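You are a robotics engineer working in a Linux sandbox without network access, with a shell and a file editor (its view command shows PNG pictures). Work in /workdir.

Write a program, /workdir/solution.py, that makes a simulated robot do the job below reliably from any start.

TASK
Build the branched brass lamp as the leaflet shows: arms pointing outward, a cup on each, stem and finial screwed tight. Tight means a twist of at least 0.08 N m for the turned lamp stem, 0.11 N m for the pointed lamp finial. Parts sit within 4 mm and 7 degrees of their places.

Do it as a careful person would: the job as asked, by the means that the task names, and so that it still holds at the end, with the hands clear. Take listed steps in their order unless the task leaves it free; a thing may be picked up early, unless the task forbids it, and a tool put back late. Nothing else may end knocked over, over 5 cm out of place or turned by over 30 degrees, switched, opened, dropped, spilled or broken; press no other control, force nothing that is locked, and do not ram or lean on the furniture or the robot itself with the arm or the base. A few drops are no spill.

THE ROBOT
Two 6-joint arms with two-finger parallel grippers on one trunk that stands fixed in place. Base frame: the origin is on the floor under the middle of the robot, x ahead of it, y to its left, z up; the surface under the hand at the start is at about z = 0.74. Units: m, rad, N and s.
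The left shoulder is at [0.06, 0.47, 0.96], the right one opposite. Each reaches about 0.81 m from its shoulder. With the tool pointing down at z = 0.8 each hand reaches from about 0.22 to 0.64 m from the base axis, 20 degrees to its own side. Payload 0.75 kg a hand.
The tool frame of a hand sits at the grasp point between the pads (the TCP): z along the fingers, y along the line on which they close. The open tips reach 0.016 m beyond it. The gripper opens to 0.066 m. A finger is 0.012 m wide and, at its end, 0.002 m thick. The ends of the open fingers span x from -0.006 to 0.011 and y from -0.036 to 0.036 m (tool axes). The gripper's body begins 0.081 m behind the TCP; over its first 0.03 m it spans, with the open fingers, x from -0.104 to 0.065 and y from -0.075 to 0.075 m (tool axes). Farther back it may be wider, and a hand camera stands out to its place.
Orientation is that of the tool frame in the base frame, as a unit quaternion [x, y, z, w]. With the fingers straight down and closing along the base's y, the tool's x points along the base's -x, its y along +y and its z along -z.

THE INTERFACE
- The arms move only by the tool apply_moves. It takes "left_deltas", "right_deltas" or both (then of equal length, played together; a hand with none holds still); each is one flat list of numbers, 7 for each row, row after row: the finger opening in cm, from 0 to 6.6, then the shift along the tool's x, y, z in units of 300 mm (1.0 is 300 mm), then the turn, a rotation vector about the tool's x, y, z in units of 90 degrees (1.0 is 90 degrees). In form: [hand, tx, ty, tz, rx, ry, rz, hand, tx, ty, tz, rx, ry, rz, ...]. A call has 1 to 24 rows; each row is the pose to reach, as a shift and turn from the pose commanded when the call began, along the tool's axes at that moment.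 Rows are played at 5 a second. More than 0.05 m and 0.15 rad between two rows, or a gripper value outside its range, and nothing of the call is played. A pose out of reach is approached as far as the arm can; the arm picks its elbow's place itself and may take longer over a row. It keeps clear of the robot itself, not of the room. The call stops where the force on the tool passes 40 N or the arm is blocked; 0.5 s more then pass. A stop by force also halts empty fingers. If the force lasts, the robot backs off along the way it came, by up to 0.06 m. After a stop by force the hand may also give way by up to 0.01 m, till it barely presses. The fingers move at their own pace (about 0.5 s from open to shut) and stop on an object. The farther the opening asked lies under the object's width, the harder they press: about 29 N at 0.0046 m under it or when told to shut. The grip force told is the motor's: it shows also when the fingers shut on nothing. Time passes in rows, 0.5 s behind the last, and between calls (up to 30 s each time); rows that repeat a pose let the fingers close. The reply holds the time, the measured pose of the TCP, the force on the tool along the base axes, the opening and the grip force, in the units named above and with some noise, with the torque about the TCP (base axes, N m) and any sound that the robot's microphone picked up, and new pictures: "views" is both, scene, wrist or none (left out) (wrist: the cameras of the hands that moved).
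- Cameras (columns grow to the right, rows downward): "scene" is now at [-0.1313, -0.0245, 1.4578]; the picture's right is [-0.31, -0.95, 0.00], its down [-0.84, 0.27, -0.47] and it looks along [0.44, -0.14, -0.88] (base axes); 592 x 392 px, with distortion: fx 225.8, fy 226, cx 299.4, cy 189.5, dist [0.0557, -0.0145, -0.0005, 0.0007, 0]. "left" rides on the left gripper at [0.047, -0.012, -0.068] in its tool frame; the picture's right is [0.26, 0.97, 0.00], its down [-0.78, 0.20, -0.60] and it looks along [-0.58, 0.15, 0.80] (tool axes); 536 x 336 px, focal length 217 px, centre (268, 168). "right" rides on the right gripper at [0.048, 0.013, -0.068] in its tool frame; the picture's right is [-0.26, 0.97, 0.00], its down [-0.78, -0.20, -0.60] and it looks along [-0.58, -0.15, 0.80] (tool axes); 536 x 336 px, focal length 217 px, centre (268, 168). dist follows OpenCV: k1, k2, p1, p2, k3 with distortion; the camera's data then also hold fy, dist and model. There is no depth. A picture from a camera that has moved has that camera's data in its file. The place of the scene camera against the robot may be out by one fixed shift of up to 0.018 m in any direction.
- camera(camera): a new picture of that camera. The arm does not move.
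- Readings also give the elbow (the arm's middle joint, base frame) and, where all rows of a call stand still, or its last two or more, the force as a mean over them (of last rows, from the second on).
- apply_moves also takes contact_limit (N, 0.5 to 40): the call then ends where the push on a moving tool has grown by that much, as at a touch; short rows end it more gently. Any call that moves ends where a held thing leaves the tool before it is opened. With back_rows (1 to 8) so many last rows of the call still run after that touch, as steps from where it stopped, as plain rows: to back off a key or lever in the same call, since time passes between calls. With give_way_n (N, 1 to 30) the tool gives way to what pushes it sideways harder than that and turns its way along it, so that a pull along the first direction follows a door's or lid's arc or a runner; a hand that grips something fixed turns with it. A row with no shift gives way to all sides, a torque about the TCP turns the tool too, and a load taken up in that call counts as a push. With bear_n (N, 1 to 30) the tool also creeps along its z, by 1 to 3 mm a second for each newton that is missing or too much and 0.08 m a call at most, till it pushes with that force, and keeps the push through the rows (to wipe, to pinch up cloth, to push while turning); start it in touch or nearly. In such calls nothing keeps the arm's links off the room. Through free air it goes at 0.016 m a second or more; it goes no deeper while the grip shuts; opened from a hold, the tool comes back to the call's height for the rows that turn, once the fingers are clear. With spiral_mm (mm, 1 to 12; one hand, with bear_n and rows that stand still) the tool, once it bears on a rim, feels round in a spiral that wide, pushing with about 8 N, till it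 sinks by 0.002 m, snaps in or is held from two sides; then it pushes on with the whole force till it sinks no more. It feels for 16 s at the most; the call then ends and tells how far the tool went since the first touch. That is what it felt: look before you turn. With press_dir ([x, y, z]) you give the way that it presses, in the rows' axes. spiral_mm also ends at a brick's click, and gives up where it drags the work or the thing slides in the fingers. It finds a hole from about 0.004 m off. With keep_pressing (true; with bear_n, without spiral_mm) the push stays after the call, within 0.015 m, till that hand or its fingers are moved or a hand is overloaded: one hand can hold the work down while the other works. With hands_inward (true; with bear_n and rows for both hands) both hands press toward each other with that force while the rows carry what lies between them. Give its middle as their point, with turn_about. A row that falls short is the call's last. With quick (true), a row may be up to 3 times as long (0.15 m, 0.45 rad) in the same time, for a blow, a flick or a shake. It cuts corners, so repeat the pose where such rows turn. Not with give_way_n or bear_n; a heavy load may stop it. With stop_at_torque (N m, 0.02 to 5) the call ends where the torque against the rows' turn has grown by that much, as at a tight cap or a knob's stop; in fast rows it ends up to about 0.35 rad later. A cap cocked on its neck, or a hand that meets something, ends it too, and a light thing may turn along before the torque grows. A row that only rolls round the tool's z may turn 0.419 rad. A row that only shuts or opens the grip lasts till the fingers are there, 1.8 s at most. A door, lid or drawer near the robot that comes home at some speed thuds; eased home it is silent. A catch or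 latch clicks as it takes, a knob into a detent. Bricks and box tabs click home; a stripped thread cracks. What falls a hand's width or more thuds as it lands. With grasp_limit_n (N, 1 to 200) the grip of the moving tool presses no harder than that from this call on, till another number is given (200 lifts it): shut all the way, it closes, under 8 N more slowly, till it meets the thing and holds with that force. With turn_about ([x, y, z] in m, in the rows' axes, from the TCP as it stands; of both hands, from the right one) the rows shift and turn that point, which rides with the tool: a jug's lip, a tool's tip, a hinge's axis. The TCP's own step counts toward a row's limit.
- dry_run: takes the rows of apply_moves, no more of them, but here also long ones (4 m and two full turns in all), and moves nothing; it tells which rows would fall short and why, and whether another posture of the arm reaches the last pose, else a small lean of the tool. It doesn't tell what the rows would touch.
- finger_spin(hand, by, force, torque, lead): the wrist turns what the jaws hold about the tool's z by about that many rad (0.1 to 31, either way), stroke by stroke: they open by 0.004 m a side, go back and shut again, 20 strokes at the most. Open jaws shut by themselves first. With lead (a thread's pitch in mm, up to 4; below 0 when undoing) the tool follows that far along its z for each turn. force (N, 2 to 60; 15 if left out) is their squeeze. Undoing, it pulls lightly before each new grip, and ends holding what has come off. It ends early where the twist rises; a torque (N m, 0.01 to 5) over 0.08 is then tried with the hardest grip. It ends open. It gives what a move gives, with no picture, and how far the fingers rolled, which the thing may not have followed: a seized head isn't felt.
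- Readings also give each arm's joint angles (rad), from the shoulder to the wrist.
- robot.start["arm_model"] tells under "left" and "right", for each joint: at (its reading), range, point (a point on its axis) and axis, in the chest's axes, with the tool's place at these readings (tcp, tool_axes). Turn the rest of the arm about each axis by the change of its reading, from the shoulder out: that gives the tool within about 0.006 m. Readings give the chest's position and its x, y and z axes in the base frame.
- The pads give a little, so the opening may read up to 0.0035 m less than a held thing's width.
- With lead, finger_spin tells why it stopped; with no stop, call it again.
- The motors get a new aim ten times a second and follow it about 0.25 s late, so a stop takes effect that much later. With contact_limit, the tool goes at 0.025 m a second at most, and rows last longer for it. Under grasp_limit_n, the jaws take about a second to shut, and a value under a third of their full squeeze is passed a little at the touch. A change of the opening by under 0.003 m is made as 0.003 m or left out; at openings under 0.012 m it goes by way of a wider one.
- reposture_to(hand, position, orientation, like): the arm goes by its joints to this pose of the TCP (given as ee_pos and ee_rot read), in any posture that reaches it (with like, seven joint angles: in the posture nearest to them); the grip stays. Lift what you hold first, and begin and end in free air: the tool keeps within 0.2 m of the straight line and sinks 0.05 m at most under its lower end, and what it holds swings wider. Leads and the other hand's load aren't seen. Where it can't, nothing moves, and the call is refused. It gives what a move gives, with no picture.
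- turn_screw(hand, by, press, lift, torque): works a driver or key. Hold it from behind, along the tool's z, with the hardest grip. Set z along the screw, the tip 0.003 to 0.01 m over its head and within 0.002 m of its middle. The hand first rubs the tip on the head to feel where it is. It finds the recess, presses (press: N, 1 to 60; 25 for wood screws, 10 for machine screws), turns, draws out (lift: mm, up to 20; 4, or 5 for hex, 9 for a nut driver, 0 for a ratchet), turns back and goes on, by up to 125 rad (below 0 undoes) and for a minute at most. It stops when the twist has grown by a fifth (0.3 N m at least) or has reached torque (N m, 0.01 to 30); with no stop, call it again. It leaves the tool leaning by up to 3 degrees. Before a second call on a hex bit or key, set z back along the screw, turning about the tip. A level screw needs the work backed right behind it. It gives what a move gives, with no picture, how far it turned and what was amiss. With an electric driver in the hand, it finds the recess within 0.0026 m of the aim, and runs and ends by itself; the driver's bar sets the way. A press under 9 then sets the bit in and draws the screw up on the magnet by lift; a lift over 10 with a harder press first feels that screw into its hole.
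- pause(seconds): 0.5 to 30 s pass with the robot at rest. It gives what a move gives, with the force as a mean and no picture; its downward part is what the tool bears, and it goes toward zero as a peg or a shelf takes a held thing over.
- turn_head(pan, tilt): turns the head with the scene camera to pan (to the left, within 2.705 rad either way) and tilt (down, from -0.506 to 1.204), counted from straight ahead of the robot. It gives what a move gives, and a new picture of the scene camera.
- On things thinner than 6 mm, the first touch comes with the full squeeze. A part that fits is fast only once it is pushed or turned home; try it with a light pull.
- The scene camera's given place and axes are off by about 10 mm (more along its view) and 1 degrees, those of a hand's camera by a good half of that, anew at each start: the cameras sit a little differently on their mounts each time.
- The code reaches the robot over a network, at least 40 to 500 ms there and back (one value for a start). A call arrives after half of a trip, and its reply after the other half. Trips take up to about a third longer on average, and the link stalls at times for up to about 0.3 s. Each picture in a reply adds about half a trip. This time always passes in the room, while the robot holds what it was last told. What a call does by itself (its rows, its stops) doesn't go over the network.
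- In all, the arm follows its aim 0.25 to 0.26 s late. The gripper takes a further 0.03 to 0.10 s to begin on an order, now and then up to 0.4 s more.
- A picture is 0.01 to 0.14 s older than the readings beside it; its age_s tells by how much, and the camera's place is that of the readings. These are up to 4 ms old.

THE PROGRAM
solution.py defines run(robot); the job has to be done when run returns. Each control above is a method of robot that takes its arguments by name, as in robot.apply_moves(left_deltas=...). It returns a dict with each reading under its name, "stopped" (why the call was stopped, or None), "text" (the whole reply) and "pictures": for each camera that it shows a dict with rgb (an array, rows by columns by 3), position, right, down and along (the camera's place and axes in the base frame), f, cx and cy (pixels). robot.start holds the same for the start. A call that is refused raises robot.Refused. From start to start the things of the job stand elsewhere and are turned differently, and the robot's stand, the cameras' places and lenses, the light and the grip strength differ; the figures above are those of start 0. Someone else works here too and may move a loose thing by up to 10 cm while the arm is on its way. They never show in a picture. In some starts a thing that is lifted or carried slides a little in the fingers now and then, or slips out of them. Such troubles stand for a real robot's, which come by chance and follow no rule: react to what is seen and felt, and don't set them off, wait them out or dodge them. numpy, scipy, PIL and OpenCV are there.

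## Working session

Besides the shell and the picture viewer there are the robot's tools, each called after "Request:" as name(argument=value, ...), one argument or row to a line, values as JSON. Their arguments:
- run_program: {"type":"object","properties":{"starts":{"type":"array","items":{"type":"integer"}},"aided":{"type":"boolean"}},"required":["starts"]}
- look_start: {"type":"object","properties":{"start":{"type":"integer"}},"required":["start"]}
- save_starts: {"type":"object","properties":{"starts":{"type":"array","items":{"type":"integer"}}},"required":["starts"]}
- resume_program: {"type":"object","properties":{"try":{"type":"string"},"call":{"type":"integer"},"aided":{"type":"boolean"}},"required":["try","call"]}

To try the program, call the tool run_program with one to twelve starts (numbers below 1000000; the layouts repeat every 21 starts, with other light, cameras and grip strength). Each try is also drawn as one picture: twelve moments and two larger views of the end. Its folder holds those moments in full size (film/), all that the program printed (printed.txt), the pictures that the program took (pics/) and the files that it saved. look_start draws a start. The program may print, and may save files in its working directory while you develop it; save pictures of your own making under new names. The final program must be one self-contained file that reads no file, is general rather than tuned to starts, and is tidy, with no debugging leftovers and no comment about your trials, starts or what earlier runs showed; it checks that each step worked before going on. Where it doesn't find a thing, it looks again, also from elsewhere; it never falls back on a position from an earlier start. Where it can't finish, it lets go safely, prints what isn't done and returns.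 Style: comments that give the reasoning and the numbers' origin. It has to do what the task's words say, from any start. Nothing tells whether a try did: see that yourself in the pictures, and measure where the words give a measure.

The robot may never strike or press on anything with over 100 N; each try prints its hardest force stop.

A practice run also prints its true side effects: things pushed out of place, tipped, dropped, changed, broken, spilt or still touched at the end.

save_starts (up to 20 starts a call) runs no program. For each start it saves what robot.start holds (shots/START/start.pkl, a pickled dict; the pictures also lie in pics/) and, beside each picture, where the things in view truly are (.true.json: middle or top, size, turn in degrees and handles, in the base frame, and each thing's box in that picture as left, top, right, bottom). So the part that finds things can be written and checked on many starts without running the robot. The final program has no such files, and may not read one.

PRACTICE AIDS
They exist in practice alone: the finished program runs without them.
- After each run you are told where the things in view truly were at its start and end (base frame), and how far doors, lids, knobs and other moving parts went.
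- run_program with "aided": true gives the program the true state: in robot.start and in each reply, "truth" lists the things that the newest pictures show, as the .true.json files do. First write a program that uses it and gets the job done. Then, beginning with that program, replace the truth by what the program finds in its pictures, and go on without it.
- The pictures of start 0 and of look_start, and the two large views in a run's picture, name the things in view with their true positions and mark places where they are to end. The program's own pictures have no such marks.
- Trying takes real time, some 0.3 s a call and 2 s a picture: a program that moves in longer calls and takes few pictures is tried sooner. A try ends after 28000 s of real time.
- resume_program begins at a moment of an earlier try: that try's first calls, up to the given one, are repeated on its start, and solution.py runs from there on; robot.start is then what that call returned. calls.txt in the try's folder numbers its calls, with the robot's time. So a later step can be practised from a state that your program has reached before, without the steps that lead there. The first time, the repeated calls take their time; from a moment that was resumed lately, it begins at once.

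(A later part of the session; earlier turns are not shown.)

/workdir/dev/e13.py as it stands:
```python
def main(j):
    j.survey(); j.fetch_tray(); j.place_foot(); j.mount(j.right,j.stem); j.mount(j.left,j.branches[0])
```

View /workdir/view/a.png

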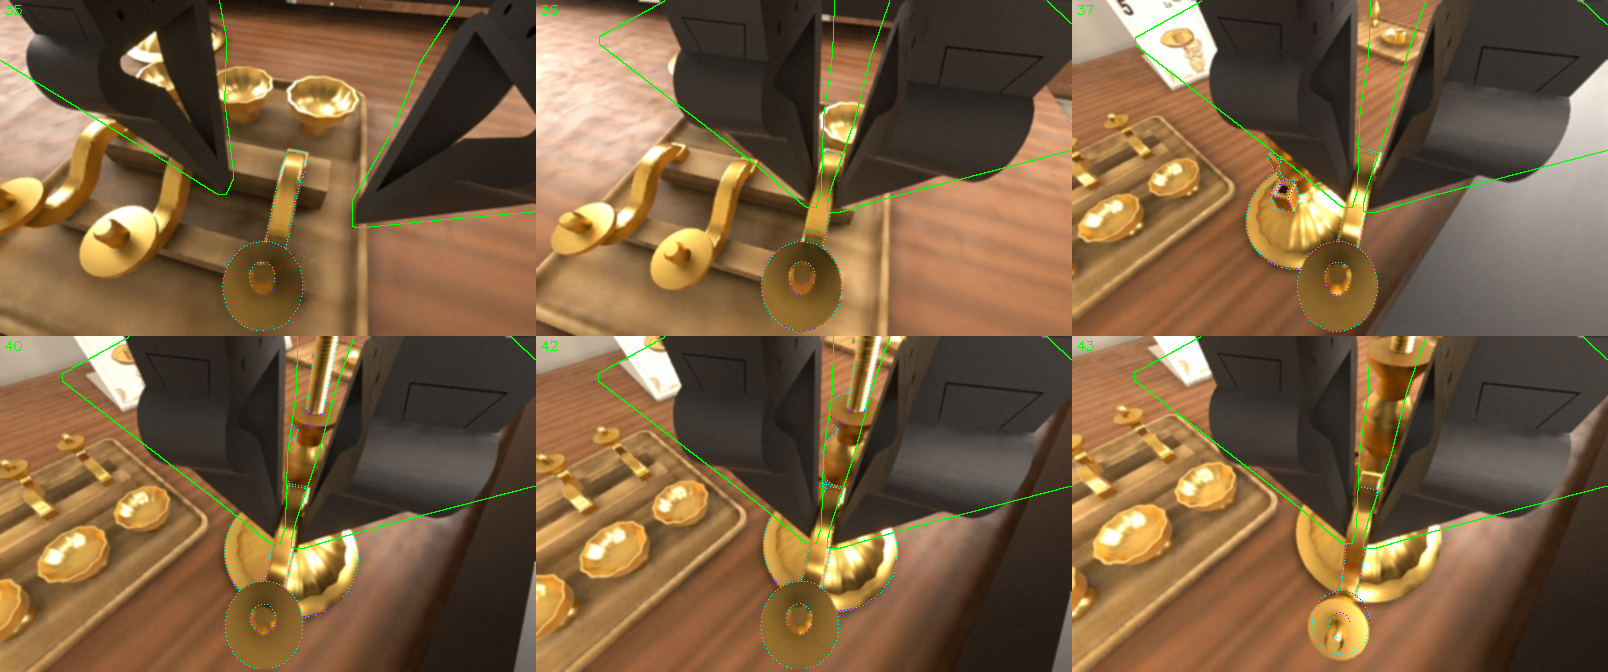

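```bash
cd /workdir/dev; wc -l p*.py dbg.py e13.py; cat p1_geom.py p2_arm.py
```

```text
  137 p1_geom.py
  172 p2_arm.py
  152 p3_shape.py
  324 p4_see.py
   78 p5_room.py
  433 p6_job.py
   60 dbg.py
    2 e13.py
 1358 total
import cv2
import numpy as np
from scipy.interpolate import CubicSpline
from scipy.spatial.transform import Rotation

# ----------------------------------------------------------------------------
# Poses: 4 x 4 matrices, in metres and radians
# ----------------------------------------------------------------------------

MM = 0.001
DEG = np.pi / 180
UP = np.array([0.0, 0.0, 1.0])
FINGERS_DOWN = np.diag([-1.0, 1.0, -1.0])


def turn(vector):
    return Rotation.from_rotvec(vector).as_matrix()


def turn_y(angle):
    c, s = np.cos(angle), np.sin(angle)
    return np.array([[c, 0, s], [0, 1, 0], [-s, 0, c]])


def turn_z(angle):
    c, s = np.cos(angle), np.sin(angle)
    return np.array([[c, -s, 0], [s, c, 0], [0, 0, 1]])


def turn_of(matrix):
    return Rotation.from_matrix(matrix).as_rotvec()


def pose(place=(0, 0, 0), axes=np.eye(3)):
    T = np.eye(4)
    T[:3, :3], T[:3, 3] = axes, place
    return T


def inverse(T):
    return pose(-T[:3, :3].T @ T[:3, 3], T[:3, :3].T)


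def carry(T, points):
    return np.asarray(points) @ T[:3, :3].T + T[:3, 3]


def twist(six):
    return pose(six[:3], turn(six[3:]))


def untwist(T):
    return np.r_[T[:3, 3], turn_of(T[:3, :3])]


def unit(v):
    return v / np.maximum(np.linalg.norm(v, axis=-1, keepdims=True), 1e-12)


def wrap(angle, period=2 * np.pi):
    return (angle + period / 2) % period - period / 2


def bearing(v):
    return np.arctan2(v[1], v[0])


def heading(angle):
    return np.array([np.cos(angle), np.sin(angle), 0.0])


def raised(T, height):
    return pose(UP * height) @ T


def upright(place, yaw):
    return pose(place, turn_z(yaw))


def hand_pose(place, yaw, lean=0.0, toward=None):
    """The fingers point down, the camera looks along yaw, and the tips swing by lean to `toward`."""
    swing = turn(np.cross(heading(yaw if toward is None else toward), UP) * lean)
    return pose(place, swing @ turn_z(yaw) @ FINGERS_DOWN)


# ----------------------------------------------------------------------------
# Kinematics: the link lengths and joint ranges are those of the robot's arm model
# ----------------------------------------------------------------------------

SHOULDER = {"left": np.array([0.06, 0.47, 0.96]), "right": np.array([0.06, -0.47, 0.96])}
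SENSE = {"left": -1.0, "right": 1.0}  # the left arm counts its three rolls the other way
UPPER_ARM = np.array([0.05955, 0.0, 0.3])
FOREARM = 0.3
WRIST_TO_TCP = 0.1997
JOINT_LOW = np.array([-3.054, -1.815, 0.035, -3.054, -1.832, -3.054])
JOINT_HIGH = np.array([3.054, 1.221, 3.106, 3.054, 2.199, 3.054])


def forward(side, q):
    s = SENSE[side]
    upper = turn_z(s * q[0]) @ turn_y(q[1])
    fore = upper @ turn_y(q[2])
    tool = fore @ turn_z(s * q[3]) @ turn_y(q[4]) @ turn_z(s * q[5])
    return pose(SHOULDER[side] + upper @ UPPER_ARM + fore[:, 2] * FOREARM + tool[:, 2] * WRIST_TO_TCP, tool)


def backward(side, T):
    """The joint angles for a pose, with the elbow up; None beyond the arm's length."""
    s = SENSE[side]
    wrist = T[:3, 3] - T[:3, 2] * WRIST_TO_TCP - SHOULDER[side]
    upper, crook = np.linalg.norm(UPPER_ARM), np.arctan2(UPPER_ARM[0], UPPER_ARM[2])
    cosine = (wrist @ wrist - upper**2 - FOREARM**2) / (2 * upper * FOREARM)
    if abs(cosine) > 1:
        return None
    bend = np.arccos(cosine)
    pitch = (np.arctan2(np.hypot(*wrist[:2]), wrist[2])
             - np.arctan2(FOREARM * np.sin(bend), upper + FOREARM * cosine))
    W = (turn_z(bearing(wrist)) @ turn_y(pitch + bend)).T @ T[:3, :3]
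    return np.array([s * bearing(wrist), pitch - crook, bend + crook, s * np.arctan2(W[1, 2], W[0, 2]),
                     np.arccos(np.clip(W[2, 2], -1, 1)), s * np.arctan2(W[2, 1], -W[2, 0])])


def jacobian(side, q):
    """How the tool moves along and about its own axes for each joint."""
    back = inverse(forward(side, q))
    return np.array([untwist(back @ forward(side, q + 1e-6 * e)) / 1e-6 for e in np.eye(6)]).T


def read_joints(reply, side):
    """The joint readings come rounded to 1 mrad; the pose reading, rounded to 0.1 mm, refines them."""
    q = np.delete(reply[side + "_joint angles"], 2)
    told = pose(reply[side + "_ee_pos"], Rotation.from_quat(reply[side + "_ee_rot"]).as_matrix())
    weight = np.repeat([1 / 1e-4, 1 / 7e-4], 3)
    A = np.vstack([jacobian(side, q) * weight[:, None], np.eye(6) / 4e-4])
    b = np.r_[untwist(inverse(forward(side, q)) @ told) * weight, np.zeros(6)]
    return q + np.linalg.lstsq(A, b, rcond=None)[0]


# ----------------------------------------------------------------------------
# Moving the arms
# ----------------------------------------------------------------------------

class Trouble(Exception):
    """A step did not go as planned; the text says what was seen or felt."""


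class Link:
    """Passes calls to the robot and keeps the newest readings."""

    def __init__(self, robot):
        self.robot = robot
        self.note(robot.start)

    def note(self, reply):
        self.reply, self.joints = reply, {side: read_joints(reply, side) for side in SHOULDER}

    def call(self, name, **arguments):
        try:
            reply = getattr(self.robot, name)(**arguments)
        except self.robot.Refused as refusal:
            raise Trouble(f"{name} was refused: {refusal}")
        if "left_ee_pos" in reply:
            self.note(reply)
        return reply


OPEN = 66 * MM

# A moving joint trails its command by its friction over its stiffness (rad, measured on both arms).
# Commands lead by that much, or a lift would first swing sideways until the shoulder breaks loose.
TRAIL = np.array([2.2, 14.0, 7.5, 3.5, 3.0, 3.0]) * 1e-3


class Arm:
    """One arm. Poses are true ones: the motors' readings plus the offsets that the cameras found."""

    def __init__(self, link, side):
        self.link, self.side = link, side
        self.offset, self.flex = np.zeros(6), np.zeros(6)  # the flex is part of the offset
        self.command = self.last_seen = self.reading  # the robot doesn't tell its command, so it is tracked here
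        self.opening = OPEN
        self.squeeze = 200.0
        shot = link.reply["pictures"][side]
        axes = Rotation.from_matrix(np.transpose([shot["right"], shot["down"], shot["along"]])).as_matrix()
        self.mount = inverse(self.pose) @ pose(shot["position"], axes)

    @property
    def reading(self):
        return self.link.joints[self.side]

    @property
    def pose(self):
        return forward(self.side, self.reading + self.offset)

    @property
    def width(self):
        return self.link.reply[self.side + "_gripper_width"]

    def joints_for(self, T):
        q = backward(self.side, T)
        if q is None or (q - self.offset < JOINT_LOW + 0.03).any() or (q - self.offset > JOINT_HIGH - 0.03).any():
            raise Trouble(f"the {self.side} hand can't reach {np.round(T[:3, 3], 3)}")
        return q - self.offset

    def reaches(self, *poses, bend=0.45):
        """Whether all poses are reached with a bent elbow and wrist; stretched, the arm is hard to steer."""
        try:
            return all(q[2] > bend + 0.2 and q[4] > 0.3 and abs(q[3]) < 1.9 for q in map(self.joints_for, poses))
        except Trouble:
            return False

    def line(self, start, end, step):
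        """Joint angles along a straight line; the wrist rolls the way round that its range allows."""
        qa, qb = backward(self.side, start), self.joints_for(end) + self.offset
        roll = SENSE[self.side] * (qb[5] - qa[5])
        roll *= abs(roll) > 1.5
        shift = end[:3, 3] - start[:3, 3]
        swing = turn_of(start[:3, :3].T @ end[:3, :3] @ turn_z(-roll))
        n = int(max(np.linalg.norm(shift) / step, (np.linalg.norm(swing) + abs(roll)) / min(0.11, 8 * step))) + 1
        return [self.joints_for(pose(start[:3, 3] + shift * f, start[:3, :3] @ turn(swing * f) @ turn_z(roll * f)))
                for f in np.arange(1, n + 1) / n]

    def apply(self, rows, **options):
        deltas = [float(x) for row in rows for x in (self.opening * 100, *row[:3] / 0.3, *row[3:] / (np.pi / 2))]
        return self.link.call("apply_moves", **{self.side + "_deltas": deltas}, **options)

    def follow(self, path, **options):
        """Plays a path of joint angles, and learns from where the arm ends where its command must lie."""
        start = before = self.reading
        slack, way, commands = np.zeros(6), np.zeros(6), []
        for q in path:
            # A joint is pushed only once its path has gone 2 mrad that way.
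            slack = np.clip(slack + q - before, -0.002, 0.002)
            way = np.where(abs(slack) > 0.0019, np.sign(slack), way)
            commands.append(q + way * TRAIL)
            before = q
        for first in range(0, len(commands), 24):
            back = inverse(forward(self.side, self.command))
            part = commands[first:first + 24]
            reply = self.apply([untwist(back @ forward(self.side, q)) for q in part], **options)
            if reply["stopped"]:
                self.command = self.reading
                return reply["stopped"]
            self.command = part[-1]
        now = self.reading
        lead = self.command - now
        moved = (way != 0) & (abs(now - start) + np.ptp(path, axis=0) > 0.008)
        self.command = self.command - 0.8 * (lead - np.where(moved, way * TRAIL, np.clip(lead, -TRAIL, TRAIL)))
        return None

    def move(self, *poses, step=28 * MM):
        """Goes through the poses in straight lines, by `step` a row."""
        path, at = [], self.pose
        for T in poses:
            path += self.line(at, T, step)
            at = T
        stopped = self.follow(path)
        if stopped:
            raise Trouble(f"the {self.side} arm was stopped: {stopped}")

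    def settle(self, goal, rise=15 * MM, within=0.8 * MM, tries=4):
        """Comes to rest at the goal. Small corrections drown in stick and slip, so each try
        backs off by `rise` and runs in again, with every joint coming from the same side."""
        q = self.joints_for(goal)
        away = self.joints_for(raised(goal, rise)) - q
        away[[0, 3, 5]] = 0.008, 0.012, 0.012
        for _ in range(tries):
            start = forward(self.side, q + away + self.offset)
            stopped = self.follow(self.line(self.pose, start, 15 * MM) + [q + away * f for f in (1, .7, .45, .25, .1, 0, 0)])
            if stopped:
                raise Trouble(f"the {self.side} arm was stopped: {stopped}")
            miss = self.pose[:3, 3] - goal[:3, 3]
            if np.hypot(*miss[:2]) < within and abs(miss[2]) < 2.5 * within:
                break
        return miss

    def grip(self, opening, squeeze=200.0):
        self.opening = opening
        options = {} if squeeze == self.squeeze else {"grasp_limit_n": squeeze}
        self.squeeze = squeeze
        self.apply([np.zeros(6)] * 2, **options)
        return self.width

    def roll(self, by, rate, pitch=0.0, **options):
        """Rolls the wrist alone, by `rate` a row, sinking by `pitch` for each turn. Tells whether it was stopped."""
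        n = int(abs(by) / rate) + 1
        rows = [np.array([0, 0, pitch * a / (2 * np.pi), 0, 0, a]) for a in by * np.arange(1, n + 1) / n]
        if self.apply(rows, **options)["stopped"]:
            self.command = self.reading
            return True
        sunk = backward(self.side, forward(self.side, self.command) @ pose(rows[-1][:3]))
        self.command = np.r_[sunk[:5], self.command[5] + SENSE[self.side] * by]
        return False

    def snap(self):
        """A picture with its readings; the still row lets the arm stop creeping first."""
        return self.apply([np.zeros(6)], views="wrist")["pictures"][self.side]

    def work(self, name, **arguments):
        """A call in which the robot steers the hand itself, after which the command lies where the hand is."""
        reply = self.link.call(name, hand=self.side, **arguments)
        self.command = self.reading
        return reply

    def bear(self, force, rows=(np.zeros(6),) * 5, **options):
        reply = self.apply(rows, bear_n=force, **options)
        self.command = self.reading
        return reply
```

```bash
cd /workdir/dev; cat p3_shape.py p4_see.py
```

```text
# ----------------------------------------------------------------------------
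# Shapes: stacks of rings. All sizes are in mm, measured in close pictures of the things.
# ----------------------------------------------------------------------------

def turned(profile, corners=40, at=(0, 0), phase=0.0):
    """Rings round an upright axis, one for each (radius, height) of the profile."""
    r, z = np.array(profile, float).T[:, :, None]
    a = phase + np.arange(corners) * 2 * np.pi / corners
    return np.stack([at[0] + r * np.cos(a), at[1] + r * np.sin(a), z + 0 * a], -1)


def squared(profile, at=(0, 0), phase=0.0):
    return turned(np.array(profile) * [2**0.5, 1], 4, at, phase + np.pi / 4)


def block(*levels):
    """One rectangular ring for each (x from, x to, y from, y to, height)."""
    return np.array([[(x0, y0, z), (x1, y0, z), (x1, y1, z), (x0, y1, z)] for x0, x1, y0, y1, z in levels], float)


class Shape:
    """A solid of stacked rings, each stack closed at both ends. `plain` stacks hide things but draw no edges.
    `period` is the turn about z after which it looks the same (0: round); `tint` is its colour."""

    def __init__(self, *stacks, plain=(), period=2 * np.pi, tint="brass"):
        self.period, self.tint = period, tint
        self.stacks = [rings * MM for rings in (*stacks, *plain)]
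        faces, edges, sides = [], [], []
        for number, rings in enumerate(self.stacks):
            rings = np.array([rings[0] * 0 + rings[0].mean(0), *rings, rings[-1] * 0 + rings[-1].mean(0)])
            following = np.roll(rings, -1, 1)
            quads = np.stack([rings[:-1], following[:-1], following[1:], rings[1:]], 2)
            index = sum(map(len, faces)) + np.arange(quads[..., 0, 0].size).reshape(quads.shape[:2])
            faces.append(quads.reshape(-1, 4, 3))
            if number < len(stacks):
                edges += [quads[:, :, 1:3].reshape(-1, 2, 3), quads[1:, :, :2].reshape(-1, 2, 3)]
                sides += [np.c_[index.ravel(), np.roll(index, -1, 1).ravel()], np.c_[index[:-1].ravel(), index[1:].ravel()]]
        self.faces, self.edges, self.sides = map(np.concatenate, (faces, edges, sides))
        area = np.cross(self.faces[:, 2] - self.faces[:, 0], self.faces[:, 3] - self.faces[:, 1]) / 2
        self.normals = unit(area)
        self.creased = self.normals[self.sides].prod(1).sum(1) < np.cos(50 * DEG)

        # Points spread evenly over the surface stand for the solid where clearances are judged.
        size = np.linalg.norm(area, axis=1)
        chance = np.random.default_rng(0)
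        count = int(np.clip(size.sum() / (4 * MM) ** 2, 300, 3000))
        a, b, c, d = self.faces[chance.choice(len(size), count, p=size / size.sum())].transpose(1, 0, 2)
        u, v = chance.random((2, count, 1))
        self.cloud = (a + (b - a) * u) * (1 - v) + (d + (c - d) * u) * v
        self.low, self.high = self.faces.min((0, 1)), self.faces.max((0, 1))
        self.middle = (self.low + self.high) / 2
        self.radius = np.linalg.norm(self.faces - self.middle, axis=2).max()

    def facing(self, eye):
        return ((eye - self.faces[:, 0]) * self.normals).sum(1) > 0

    def contour(self, eye, spacing):
        """Points `spacing` rad apart on the silhouette and on the creases that face the eye:
        their places, the edges' directions, the ways out of the solid, and which are silhouette."""
        front = self.facing(eye)[self.sides]
        rim = front[:, 0] != front[:, 1]
        drawn = np.flatnonzero(rim | (self.creased & front.all(1)))
        a, b = self.edges[drawn].transpose(1, 0, 2)
        length = np.linalg.norm(unit(a - eye) - unit(b - eye), axis=1)
        end = np.cumsum(length)
        at = np.arange(spacing / 2, length.sum(), spacing)
        k = np.searchsorted(end, at)
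        points = b[k] + (a - b)[k] * ((end[k] - at) / length[k])[:, None]
        return points, (b - a)[k], self.normals[self.sides[drawn[k]]].sum(1), rim[drawn[k]]

    def hides(self, eye, points):
        """Which points lie over 1.2 mm behind one of the faces."""
        rays, far = unit(points - eye), np.linalg.norm(points - eye, axis=1) - 1.2 * MM
        hidden = np.linalg.norm(np.cross(rays, self.middle - eye), axis=1) < self.radius
        if hidden.any():
            quads = self.faces[self.facing(eye)] - eye
            a, b, c = np.concatenate([quads[:, :3], quads[:, [0, 2, 3]]]).transpose(1, 0, 2)
            walls = np.cross(b, a), np.cross(c, b), np.cross(a, c)
            volume = (walls[0] * c).sum(1)
            u, v, w = (rays[hidden] @ wall.T for wall in walls)
            inside = (u > 0) & (v > 0) & (w > 0) & (volume > 1e-14)
            hidden[hidden] = (inside & ((u + v + w) * far[hidden, None] > volume)).any(1)
        return hidden


TABLE = 0.74
TRAY_FLOOR = 5 * MM
SOCKET_RADIUS = 22 * MM
HUB_TOP = 76 * MM
PIN = np.array([64, 0, 20]) * MM  # where a cup sits on an arm
SHOULDER_HEIGHT = 67 * MM  # of the stem, where the dish sits
DISH_HEIGHT = 22 * MM


def foot_shape():
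    sockets = [squared([(7.55, 52), (7.55, 75.8), (4.2, 75.8), (4.2, 56)], SOCKET_RADIUS / MM * heading(a), a)
               for a in np.arange(3) * 120 * DEG]
    return Shape(turned([(64, 0), (64, 5)], 60), turned([(14.5, 54), (14.5, 76)]),
                 turned([(3.85, 70), (3.85, 86), (2.85, 87)], 20), *sockets,
                 plain=[turned([(50, 4), (28, 24), (10, 42), (10, 55)], 20)], period=120 * DEG)


def arm_shape():
    """The origin is on the tenon's axis under the collar, and x points to the pin."""
    line = np.array([(-0.2, 4), (6, 11.75), (15, 14.15), (25, 11.65), (35, 3.95), (48, -0.45), (58.4, 2.15), (64.2, 9), (64, 14)])
    way = np.r_[0, np.cumsum(np.linalg.norm(np.diff(line, axis=0), axis=1))]
    curve, at = CubicSpline(way, line), np.linspace(0, way[-1], 22)
    (x, z), (dx, dz) = curve(at).T, unit(curve(at, 1)).T
    section = np.array([(4.85, 4.15), (4.25, 4.75), (-4.25, 4.75), (-4.85, 4.15)])
    bar = np.stack([np.c_[x + out * dz, y + 0 * x, z - out * dx] for out, y in np.r_[section, -section]], 1)
    return Shape(bar, squared([(3, -19), (3.9, -18), (3.9, 0), (5.7, 0), (5.7, 8)]),
                 turned([(5, 12.5), (13, 17), (13, 20), (3.8, 20), (3.8, 29), (2.8, 30)], 32, (64, 0)))


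def dish_shape():
    rings = turned([(12, 0), (34.9, 4.8), (40, 13.8), (38, 13.8), (34.2, 7.2), (10.7, 3.8), (10.7, 21.3), (10, 22),
                    (4.3, 22), (4.3, 8)], 60)
    spouts = np.exp(-(wrap(np.arange(60) * 5 * 2 * np.pi / 60) / 0.96) ** 2)
    rings[2:4, :, :2] *= 1 + 3 / 40 * spouts[:, None]
    return Shape(rings, period=72 * DEG)


def tray_shape(half_width, *rails):
    """220 long, with a wall 4 thick and 12 high, and corners of radius 14."""
    a = np.add.outer(np.arange(4), np.linspace(0, 1, 5)).ravel() * np.pi / 2
    corners = np.repeat([(1, 1), (-1, 1), (-1, -1), (1, -1)], 5, 0) * [110 - 14, half_width - 14]
    rings = [np.c_[corners + (14 - inset) * np.c_[np.cos(a), np.sin(a)], z + 0 * a]
             for inset, z in ((0.5, 0), (0, 12), (3.8, 12), (4.3, 5))]
    rails = [block((x0, x1, -75, 75, 5), (x0, x1, -75, 75, top)) for x0, x1, top in rails]
    return Shape(np.array(rings), *rails, tint="wood")


def fingers_shape(width):
    """The two fingertips in the tool frame; farther back the fingers only hide things."""
    def both(*levels):
        half = width / MM / 2
        return [block(*[(x0, x1, *sorted([side * (half + y0), side * (half + y1)]), z) for x0, x1, y0, y1, z in levels])
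                for side in (1, -1)]
    tips = both((-14.5, 16, 3.4, 16.9, -20), (-2.2, 7.8, 0, 1.8, 15.8))
    return Shape(*tips, plain=both((-30, 26, 6, 36, -62), (-27, 22, 4, 22, -40), (-14.5, 16, 3.4, 16.9, -20)), tint="dark")


FOOT, ARM, DISH = foot_shape(), arm_shape(), dish_shape()
STEM = Shape(turned([(12.3, 0), (12.4, 3), (6.9, 18.1), (12.25, 25.9), (12.5, 40.6), (12.2, 44.7), (6.9, 51.6), (7.4, 58.4),
                     (12.3, 64), (12.5, 67), (3.85, 67), (3.85, 99), (2.85, 100)]), period=0)
FINIAL = Shape(turned([(11.3, 0), (11.3, 3.1), (6.1, 16.25), (11.3, 20.9), (11.5, 32.7), (5.9, 43), (0.9, 54)]), period=0)
CUP = Shape(turned([(13.2, 0), (13.3, 2.5), (9.7, 7.85), (10.8, 11.7), (21.3, 18.1), (24.3, 30), (22.5, 30), (20.5, 23),
                    (16, 17), (8, 13)]), period=0)
ARM_TRAY = tray_shape(100, (-7, 15, 27), (46, 58, 22))
STEM_TRAY = tray_shape(85)


# ----------------------------------------------------------------------------
# Fitting shapes to a hand camera's picture
# ----------------------------------------------------------------------------

class Picture:
    """A picture, prepared for finding edges. `free` marks what the fingers don't cover."""

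    def __init__(self, shot):
        self.focal, self.centre = shot["f"], np.array([shot["cx"], shot["cy"]]) - 0.5
        self.soft = cv2.GaussianBlur(shot["rgb"].astype(np.float32), (0, 0), 0.7)
        self.free = np.ones(self.soft.shape[:2], bool)
        # Ratios of colours hardly change with the light. Yellowness reads about 0.05 on the table,
        # 0.25 on the trays and 0.5 or more on brass; the fingers are dark and not reddish.
        red, green, blue = np.log(self.soft + 12).transpose(2, 0, 1)
        yellow, light = 2 * green - red - blue, self.soft.mean(2)
        self.features = np.stack([np.sqrt(light + 4) / 8, 1.2 * yellow, 0.6 * (blue - red)], -1)
        self.tints = {"brass": np.clip((yellow - 0.2) / 0.3, 0, 1), "wood": np.clip((yellow - 0.1) / 0.12, 0, 1),
                      "dark": np.clip((0.45 - red + blue) / 0.2, 0, 1) * np.clip((140 - light) / 40, 0, 1)}
        # How strongly an edge runs in each of 8 directions, once sharp and once spread for coarse searches.
        dx, dy = (cv2.Sobel(self.features, cv2.CV_32F, *order) / 8 for order in ((1, 0), (0, 1)))
        across = [np.linalg.norm(dx * float(np.cos(a)) + dy * float(np.sin(a)), axis=2) for a in np.arange(8) * np.pi / 8]
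        ridges = [np.clip((across[k] - across[k - 4] - 0.008) / 0.04, 0, 1) for k in range(8)]
        self.ridges = [np.array([cv2.GaussianBlur(cv2.dilate(r, np.ones((wide, wide))), (0, 0), blur) for r in ridges])
                       for wide, blur in ((1, 0.8), (3, 2.0))]

    def project(self, points):
        return points[..., :2] / np.maximum(points[..., 2:], 4 * MM) * self.focal + self.centre

    def cells(self, pixels):
        """Row and column of each pixel, and whether it is in the picture and not covered."""
        rows, columns = self.free.shape
        u, v = np.moveaxis(np.rint(pixels).astype(int), -1, 0)
        cell = np.clip(v, 0, rows - 1), np.clip(u, 0, columns - 1)
        return cell, (u > 2) & (u < columns - 3) & (v > 2) & (v < rows - 3) & self.free[cell]

    def covered(self, shapes, margin):
        """The pixels that these (shape, pose in the camera's frame) cover."""
        mask = np.zeros(self.free.shape, np.uint8)
        for shape, T in shapes:
            for rings in shape.stacks:
                points = carry(T, rings.reshape(-1, 3))
                if points[:, 2].max() > 10 * MM:
                    cv2.fillConvexPoly(mask, cv2.convexHull(np.rint(self.project(points)).astype(np.int32)), 1)
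        return cv2.dilate(mask, np.ones((2 * margin + 1,) * 2)) > 0

    def seek(self, pixels, normals, reach):
        """How far along its normal the best edge lies from each pixel, and how clear that edge is (0 to 1)."""
        steps = np.arange(-reach - 2, reach + 2.1, 0.5)
        beside = np.array([-1, 0, 1])[:, None] * (normals[:, ::-1] * [1, -1])[:, None, None]
        grid = (pixels[:, None, None] + steps[:, None, None] * normals[:, None, None] + beside).astype(np.float32)

        def change(image):
            values = cv2.remap(image, grid.reshape(len(grid), -1, 2), None, cv2.INTER_LINEAR, borderMode=cv2.BORDER_REPLICATE)
            values = values.reshape(*grid.shape[:3], 3).mean(2)
            return values[:, 2:] - values[:, :-2]

        steps, each = steps[1:-1], np.arange(len(pixels))
        slope = np.linalg.norm(change(self.features), axis=2)
        peaks = (slope[:, 3:-3] >= slope[:, 2:-4]) & (slope[:, 3:-3] > slope[:, 4:-2])
        merit = np.minimum(slope[:, 3:-3], 0.15) * peaks * np.exp(-0.5 * (steps[3:-3] / (0.6 * reach)) ** 2)
        k = merit.argmax(1) + 3
        clear = np.clip((slope[each, k] - 0.02) / 0.06, 0, 1) * (merit.max(1) > 0)
        # Logarithms pull an edge toward its dark side, so its exact place is taken from the plain colours.
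        near = change(self.soft)[each[:, None], k[:, None] + np.arange(-3, 4)]
        near = (near * unit(near[:, 3:4])).sum(2)
        j = near[:, 1:-1].argmax(1) + 1
        a, b, c = near[each, j - 1], near[each, j], near[each, j + 1]
        return steps[k + j - 3] + np.clip(0.25 * (a - c) / np.minimum(a - 2 * b + c, -1e-9), -0.5, 0.5), clear


class Outline:
    """The edge points of a shape at pose T in the camera's frame that neither it nor the others hide."""

    def __init__(self, picture, shape, T, others):
        points, along, outward, rim = shape.contour(inverse(T)[:3, 3], 3 / picture.focal)
        seen = picture.cells(picture.project(carry(T, points)))[1] & (carry(T, points)[:, 2] > 20 * MM)
        if shape.tint == "dark":
            seen &= rim & (points[:, 2] > -19 * MM)
        for other, U in ((shape, T), *others):
            seen[seen] = ~other.hides(inverse(U)[:3, 3], carry(inverse(U) @ T, points[seen]))
        self.picture, self.shape, self.T = picture, shape, T
        self.points, self.rim = points[seen], rim[seen]
        ahead = carry(T, self.points)
        plane = np.cross(ahead, along[seen] @ T[:3, :3].T)
        plane *= np.where((plane @ T[:3, :3] * outward[seen]).sum(1) < 0, -1, 1)[:, None]
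        plane /= np.linalg.norm(plane[:, :2], axis=1, keepdims=True) + 1e-15
        self.pixels, self.normals = picture.project(ahead), plane[:, :2]
        # By how many pixels each point crosses its edge for a shift and turn of the shape in its own frame.
        pull = plane @ T[:3, :3] * picture.focal / ahead[:, 2:]
        self.slopes = np.c_[pull, np.cross(self.points, pull) * [1, 1, shape.period > 0]]

    def scores(self, twists, coarse):
        """How well the outline, moved by each twist, lies on edges with the shape's colour on their inner side."""
        some = slice(None, None, len(self.points) // 130 + 1)
        points, normals, picture = self.points[some], self.normals[some], self.picture
        turns = twists[:, None, 3:] * [1, 1, self.shape.period > 0]
        pixels = picture.project(carry(self.T, points + twists[:, None, :3] + np.cross(turns, points)))
        cell, free = picture.cells(pixels)
        direction = np.rint(np.arctan2(normals[:, 1], normals[:, 0]) / np.pi * 8).astype(int) % 8
        inner, outer = (picture.tints[self.shape.tint][picture.cells(pixels + side * (2 + 2 * coarse) * normals)[0]]
                        for side in (-1, 1))
        return ((picture.ridges[int(coarse)][(direction, *cell)] + (inner - outer) * self.rim[some]) * free).mean(1)


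class Fit:
    """Where a shape is in a picture, given a guess T with covariance `doubt` (in the shape's frame).
    `match` is the share of its outline that lies on edges; `weight` and `pull` are the curvature and
    slope of the misfit at the found pose."""

    def __init__(self, picture, shape, T, doubt, others=()):
        self.T, self.match, self.count = T, 0.0, 0
        line = Outline(picture, shape, T, others)
        if len(line.points) < 20:
            return
        self.T = T @ twist(self.search(line, doubt))
        prior = np.linalg.inv(4 * doubt + 1e-9 * np.eye(6))
        for reach in (4, 3, 2, 2):
            line = Outline(picture, shape, self.T, others)
            if len(line.points) < 20:
                return
            gaps, clear = picture.seek(line.pixels, line.normals, reach)
            # Blur and glare swell or shrink a whole silhouette by some 0.3 pixels: a seventh unknown.
            slopes, step = np.c_[line.slopes, line.rim], np.zeros(7)
            known = np.pad(prior, (0, 1)) + np.diag([0] * 6 + [1 / 0.3**2])
            astray = np.r_[prior @ untwist(inverse(T) @ self.T), 0]
            for _ in range(5):
                trust = clear / (1 + ((gaps - slopes @ step) / (0.3 * reach)) ** 2)
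                # Neighbouring points err alike, so an outline counts as 60 points of 0.7 pixels at most.
                trust *= min(1, 60 / (trust.sum() + 1e-9)) / 0.7**2
                weight, pull = slopes.T * trust @ slopes, slopes.T * trust @ gaps
                step = np.linalg.solve(weight + known, pull - astray)
            self.T = self.T @ twist(step[:6])
        swell = weight[:6, 6] / (weight[6, 6] + known[6, 6])
        self.weight = weight[:6, :6] - np.outer(swell, weight[6, :6])
        self.pull = pull[:6] - swell * pull[6] - self.weight @ step[:6]
        self.match = np.mean(clear * (abs(gaps - slopes @ step) < 1))
        self.count = len(line.points)

    @staticmethod
    def search(line, doubt):
        """Tries twists drawn from the doubt, then ever closer round the best ones."""
        values, axes = np.linalg.eigh(doubt)
        spread = axes * np.sqrt(np.maximum(values, 0))
        pixels = np.sqrt(np.mean(np.sum((line.slopes @ spread) ** 2, 1)))
        chance, best, scale = np.random.default_rng(0), np.zeros((1, 6)), 1.3
        while pixels * scale > 0.6:
            tried = np.r_[best, best[np.arange(1200) % len(best)] + scale * chance.normal(size=(1200, 6))]
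            merit = line.scores(tried @ spread.T, pixels * scale > 3) - 0.004 * (tried**2).sum(1)
            best, scale = tried[np.argsort(-merit)[:10]], scale * 0.45
        return spread @ best[0]


def likely_poses(picture, shape, poses, others, count):
    """Of many poses in the camera's frame, a few different ones at which the shape covers most of its
    own colour, leaving out the pixels that other things account for."""
    tint = picture.tints[shape.tint] * ~picture.covered([o for o in others if o[0].tint == shape.tint], 1)
    cell, free = picture.cells(picture.project(shape.cloud[:40] @ poses[:, :3, :3].transpose(0, 2, 1) + poses[:, None, :3, 3]))
    merit = (tint[cell] * free).sum(1) / (free.sum(1) + 6) * (free.mean(1) > 0.7)
    marks = shape.cloud[:6] @ poses[:, :3, :3].transpose(0, 2, 1) + poses[:, None, :3, 3]
    chosen = []
    while len(chosen) < count and merit.max() > 0.3:
        chosen.append(merit.argmax())
        merit[np.linalg.norm(marks - marks[chosen[-1]], axis=2).max(1) < 0.3 * shape.radius] = 0
    return poses[chosen]


# ----------------------------------------------------------------------------
# What is known of the scene: one Kalman filter over the arms' errors and the things' poses
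# ----------------------------------------------------------------------------

def adjoint(T):
    """Carries a small shift and turn from T's frame to its parent's."""
    R = T[:3, :3]
    return np.block([[R, np.cross(T[:3, 3], R.T).T], [np.zeros((3, 3)), R]])


def spread(level, height, tilt, yaw):
    """The covariance of a pose along the room's axes, from deviations in mm and degrees."""
    return np.diag(np.r_[np.array([level, level, height]) * MM, np.array([tilt, tilt, yaw]) * DEG] ** 2)


def along_own_axes(T, doubt):
    axes = np.kron(np.eye(2), T[:3, :3])
    return axes.T @ doubt @ axes


class Thing:
    """It rests in the room (parent None), on another thing or in a hand; `local` is its pose there."""

    def __init__(self, name, shape):
        self.name, self.shape = name, shape
        self.parent = self.local = self.slots = None

    @property
    def pose(self):
        return self.local if self.parent is None else self.parent.pose @ self.local

    @property
    def place(self):
        return self.pose[:3, 3]


JOINT_DOUBT = np.array([2, 1.5, 1.5, 3.5, 2.5, 3.5]) * DEG  # fixed offsets; the tool is told to be 2 to 6 degrees off
FLEX_DOUBT = np.array([0.1, 0.12, 0.12, 0.25, 0.25, 0.25]) * DEG  # what changes with posture and load
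MOUNT_DOUBT = np.r_[np.array([3.5, 3.5, 7]) * MM, np.full(3, 0.4 * DEG)]  # a camera on its hand
MATCHED = 0.42  # a thing that is there matches 0.5 to 0.9 of its outline, bare wood under 0.3
FOUND = 0.58  # a wide search has more chances to err, so it asks for more


class Scene:
    """For each arm the state holds joint offsets, flex and the camera's mount; for each thing, its pose."""

    def __init__(self, arms, things):
        self.arms, self.things = arms, things
        blocks = np.arange(18 * len(arms) + 6 * len(things)).reshape(-1, 6)
        self.doubt = np.zeros((blocks.size,) * 2)
        for arm, slots in zip(arms, blocks.reshape(-1, 3, 6)):
            arm.slots = slots
            self.doubt[slots.ravel(), slots.ravel()] = np.r_[JOINT_DOUBT, FLEX_DOUBT, MOUNT_DOUBT] ** 2
        for thing, slots in zip(things, blocks[3 * len(arms):]):
            thing.slots = slots

    def put(self, thing, parent, T, doubt):
        """Forgets where the thing was, and takes it to be at T (in the room) with this doubt."""
        thing.parent, thing.local = parent, T if parent is None else inverse(parent.pose) @ T
        self.doubt[thing.slots] = self.doubt[:, thing.slots] = 0
        self.loosen(thing, doubt)

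    def loosen(self, thing, doubt):
        self.doubt[np.ix_(thing.slots, thing.slots)] += along_own_axes(thing.pose, doubt)

    def sway(self, node):
        """How a hand or thing moves in the room when the state changes."""
        if isinstance(node, Arm):
            moves = np.zeros((6, len(self.doubt)))
            moves[:, node.slots[0]] = moves[:, node.slots[1]] = adjoint(node.pose) @ jacobian(node.side, node.reading + node.offset)
            return moves
        moves = np.zeros((6, len(self.doubt))) if node.parent is None else self.sway(node.parent)
        moves[:, node.slots] += adjoint(node.pose)
        return moves

    def expected(self, arm, node):
        """The pose in this arm's camera, and how it moves in its own frame when the state changes."""
        camera, moves = arm.pose @ arm.mount, self.sway(node) - self.sway(arm)
        moves[:, arm.slots[2]] -= adjoint(camera)
        return inverse(camera) @ node.pose, adjoint(inverse(node.pose)) @ moves

    def shift(self, change):
        for arm in self.arms:
            offset, flex, mount = change[arm.slots]
            arm.offset, arm.flex, arm.mount = arm.offset + offset + flex, arm.flex + flex, arm.mount @ twist(mount)
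        for thing in self.known():
            thing.local = thing.local @ twist(change[thing.slots])

    def learn(self, arm, node, fit):
        """Takes a fit into the state. First errors are large, so the step is linearised three times."""
        total = np.zeros(len(self.doubt))
        for _ in range(3):
            T, moves = self.expected(arm, node)
            gain = self.doubt @ moves.T @ np.linalg.inv(np.eye(6) + fit.weight @ moves @ self.doubt @ moves.T)
            wanted = gain @ (fit.weight @ (untwist(inverse(T) @ fit.T) + moves @ total) + fit.pull)
            self.shift(wanted - total)
            total = wanted
        self.doubt = self.doubt - gain @ fit.weight @ moves @ self.doubt
        self.doubt = (self.doubt + self.doubt.T) / 2

    def known(self):
        return [thing for thing in self.things if thing.local is not None]

    def around(self, arm, but=None):
        back = inverse(arm.pose @ arm.mount)
        return [(thing.shape, back @ thing.pose) for thing in self.known() if thing is not but]

    def picture(self, arm, calibrate=False):
        """A new picture. With `calibrate`, the open fingers in it tell how the camera sits on the hand."""
        picture = Picture(arm.snap())
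        # Flex found in one posture says ever less about others: it fades over about a radian of travel.
        kept, slots = np.exp(-np.linalg.norm(arm.reading - arm.last_seen)), arm.slots[1]
        arm.last_seen, arm.offset, arm.flex = arm.reading, arm.offset - (1 - kept) * arm.flex, kept * arm.flex
        self.doubt[slots] *= kept
        self.doubt[:, slots] *= kept
        self.doubt[slots, slots] += (1 - kept**2) * FLEX_DOUBT**2
        fingers = fingers_shape(arm.width)
        if calibrate:
            T, moves = self.expected(arm, arm)
            fit = Fit(picture, fingers, T, moves @ self.doubt @ moves.T)
            if fit.match < MATCHED:
                raise Trouble(f"the {arm.side} camera doesn't make out its fingers")
            self.learn(arm, arm, fit)
        picture.free = ~picture.covered([(fingers, inverse(arm.mount))], 4)
        return picture

    def check(self, arm, picture, thing):
        """Whether the picture shows the thing about where it is believed to be; if so, learns from it."""
        T, moves = self.expected(arm, thing)
        doubt = moves @ self.doubt @ moves.T
        fit = Fit(picture, thing.shape, T, doubt + spread(0.5, 0.5, 0.3, 0.3), self.around(arm, thing))
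        if fit.match < MATCHED:
            return False
        step = untwist(inverse(T) @ fit.T)
        if step @ np.linalg.solve(doubt + spread(0.5, 0.5, 0.3, 0.3), step) > 6**2:
            return False
        self.learn(arm, thing, fit)
        return True

    def hunt(self, arm, picture, thing, poses, doubt):
        """Looks for the thing near all these poses in the room; if it is found, it is put there."""
        camera, others = arm.pose @ arm.mount, self.around(arm, thing)
        best = None
        for T in likely_poses(picture, thing.shape, inverse(camera) @ poses, others, 12):
            moves = adjoint(inverse(camera @ T)) @ self.sway(arm)
            # The room's plane is unsure by the arm's errors, but its place along the plane has been searched.
            arms_part = along_own_axes(inverse(camera @ T), moves @ self.doubt @ moves.T)
            arms_part = np.diag(np.diag(arms_part) * [0, 0, 1, 1, 1, 0])
            fit = Fit(picture, thing.shape, T, along_own_axes(camera @ T, spread(5, 0, 0, 7) + doubt + arms_part), others)
            fit.merit = fit.match * fit.count / (fit.count + 20)
            if fit.match > FOUND and (best is None or fit.merit > best[0].merit):
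                best = fit, camera @ T
        if best:
            self.put(thing, None, best[1], spread(50, 0, 0, 30) + doubt)
            self.learn(arm, thing, best[0])
        return best is not None
```

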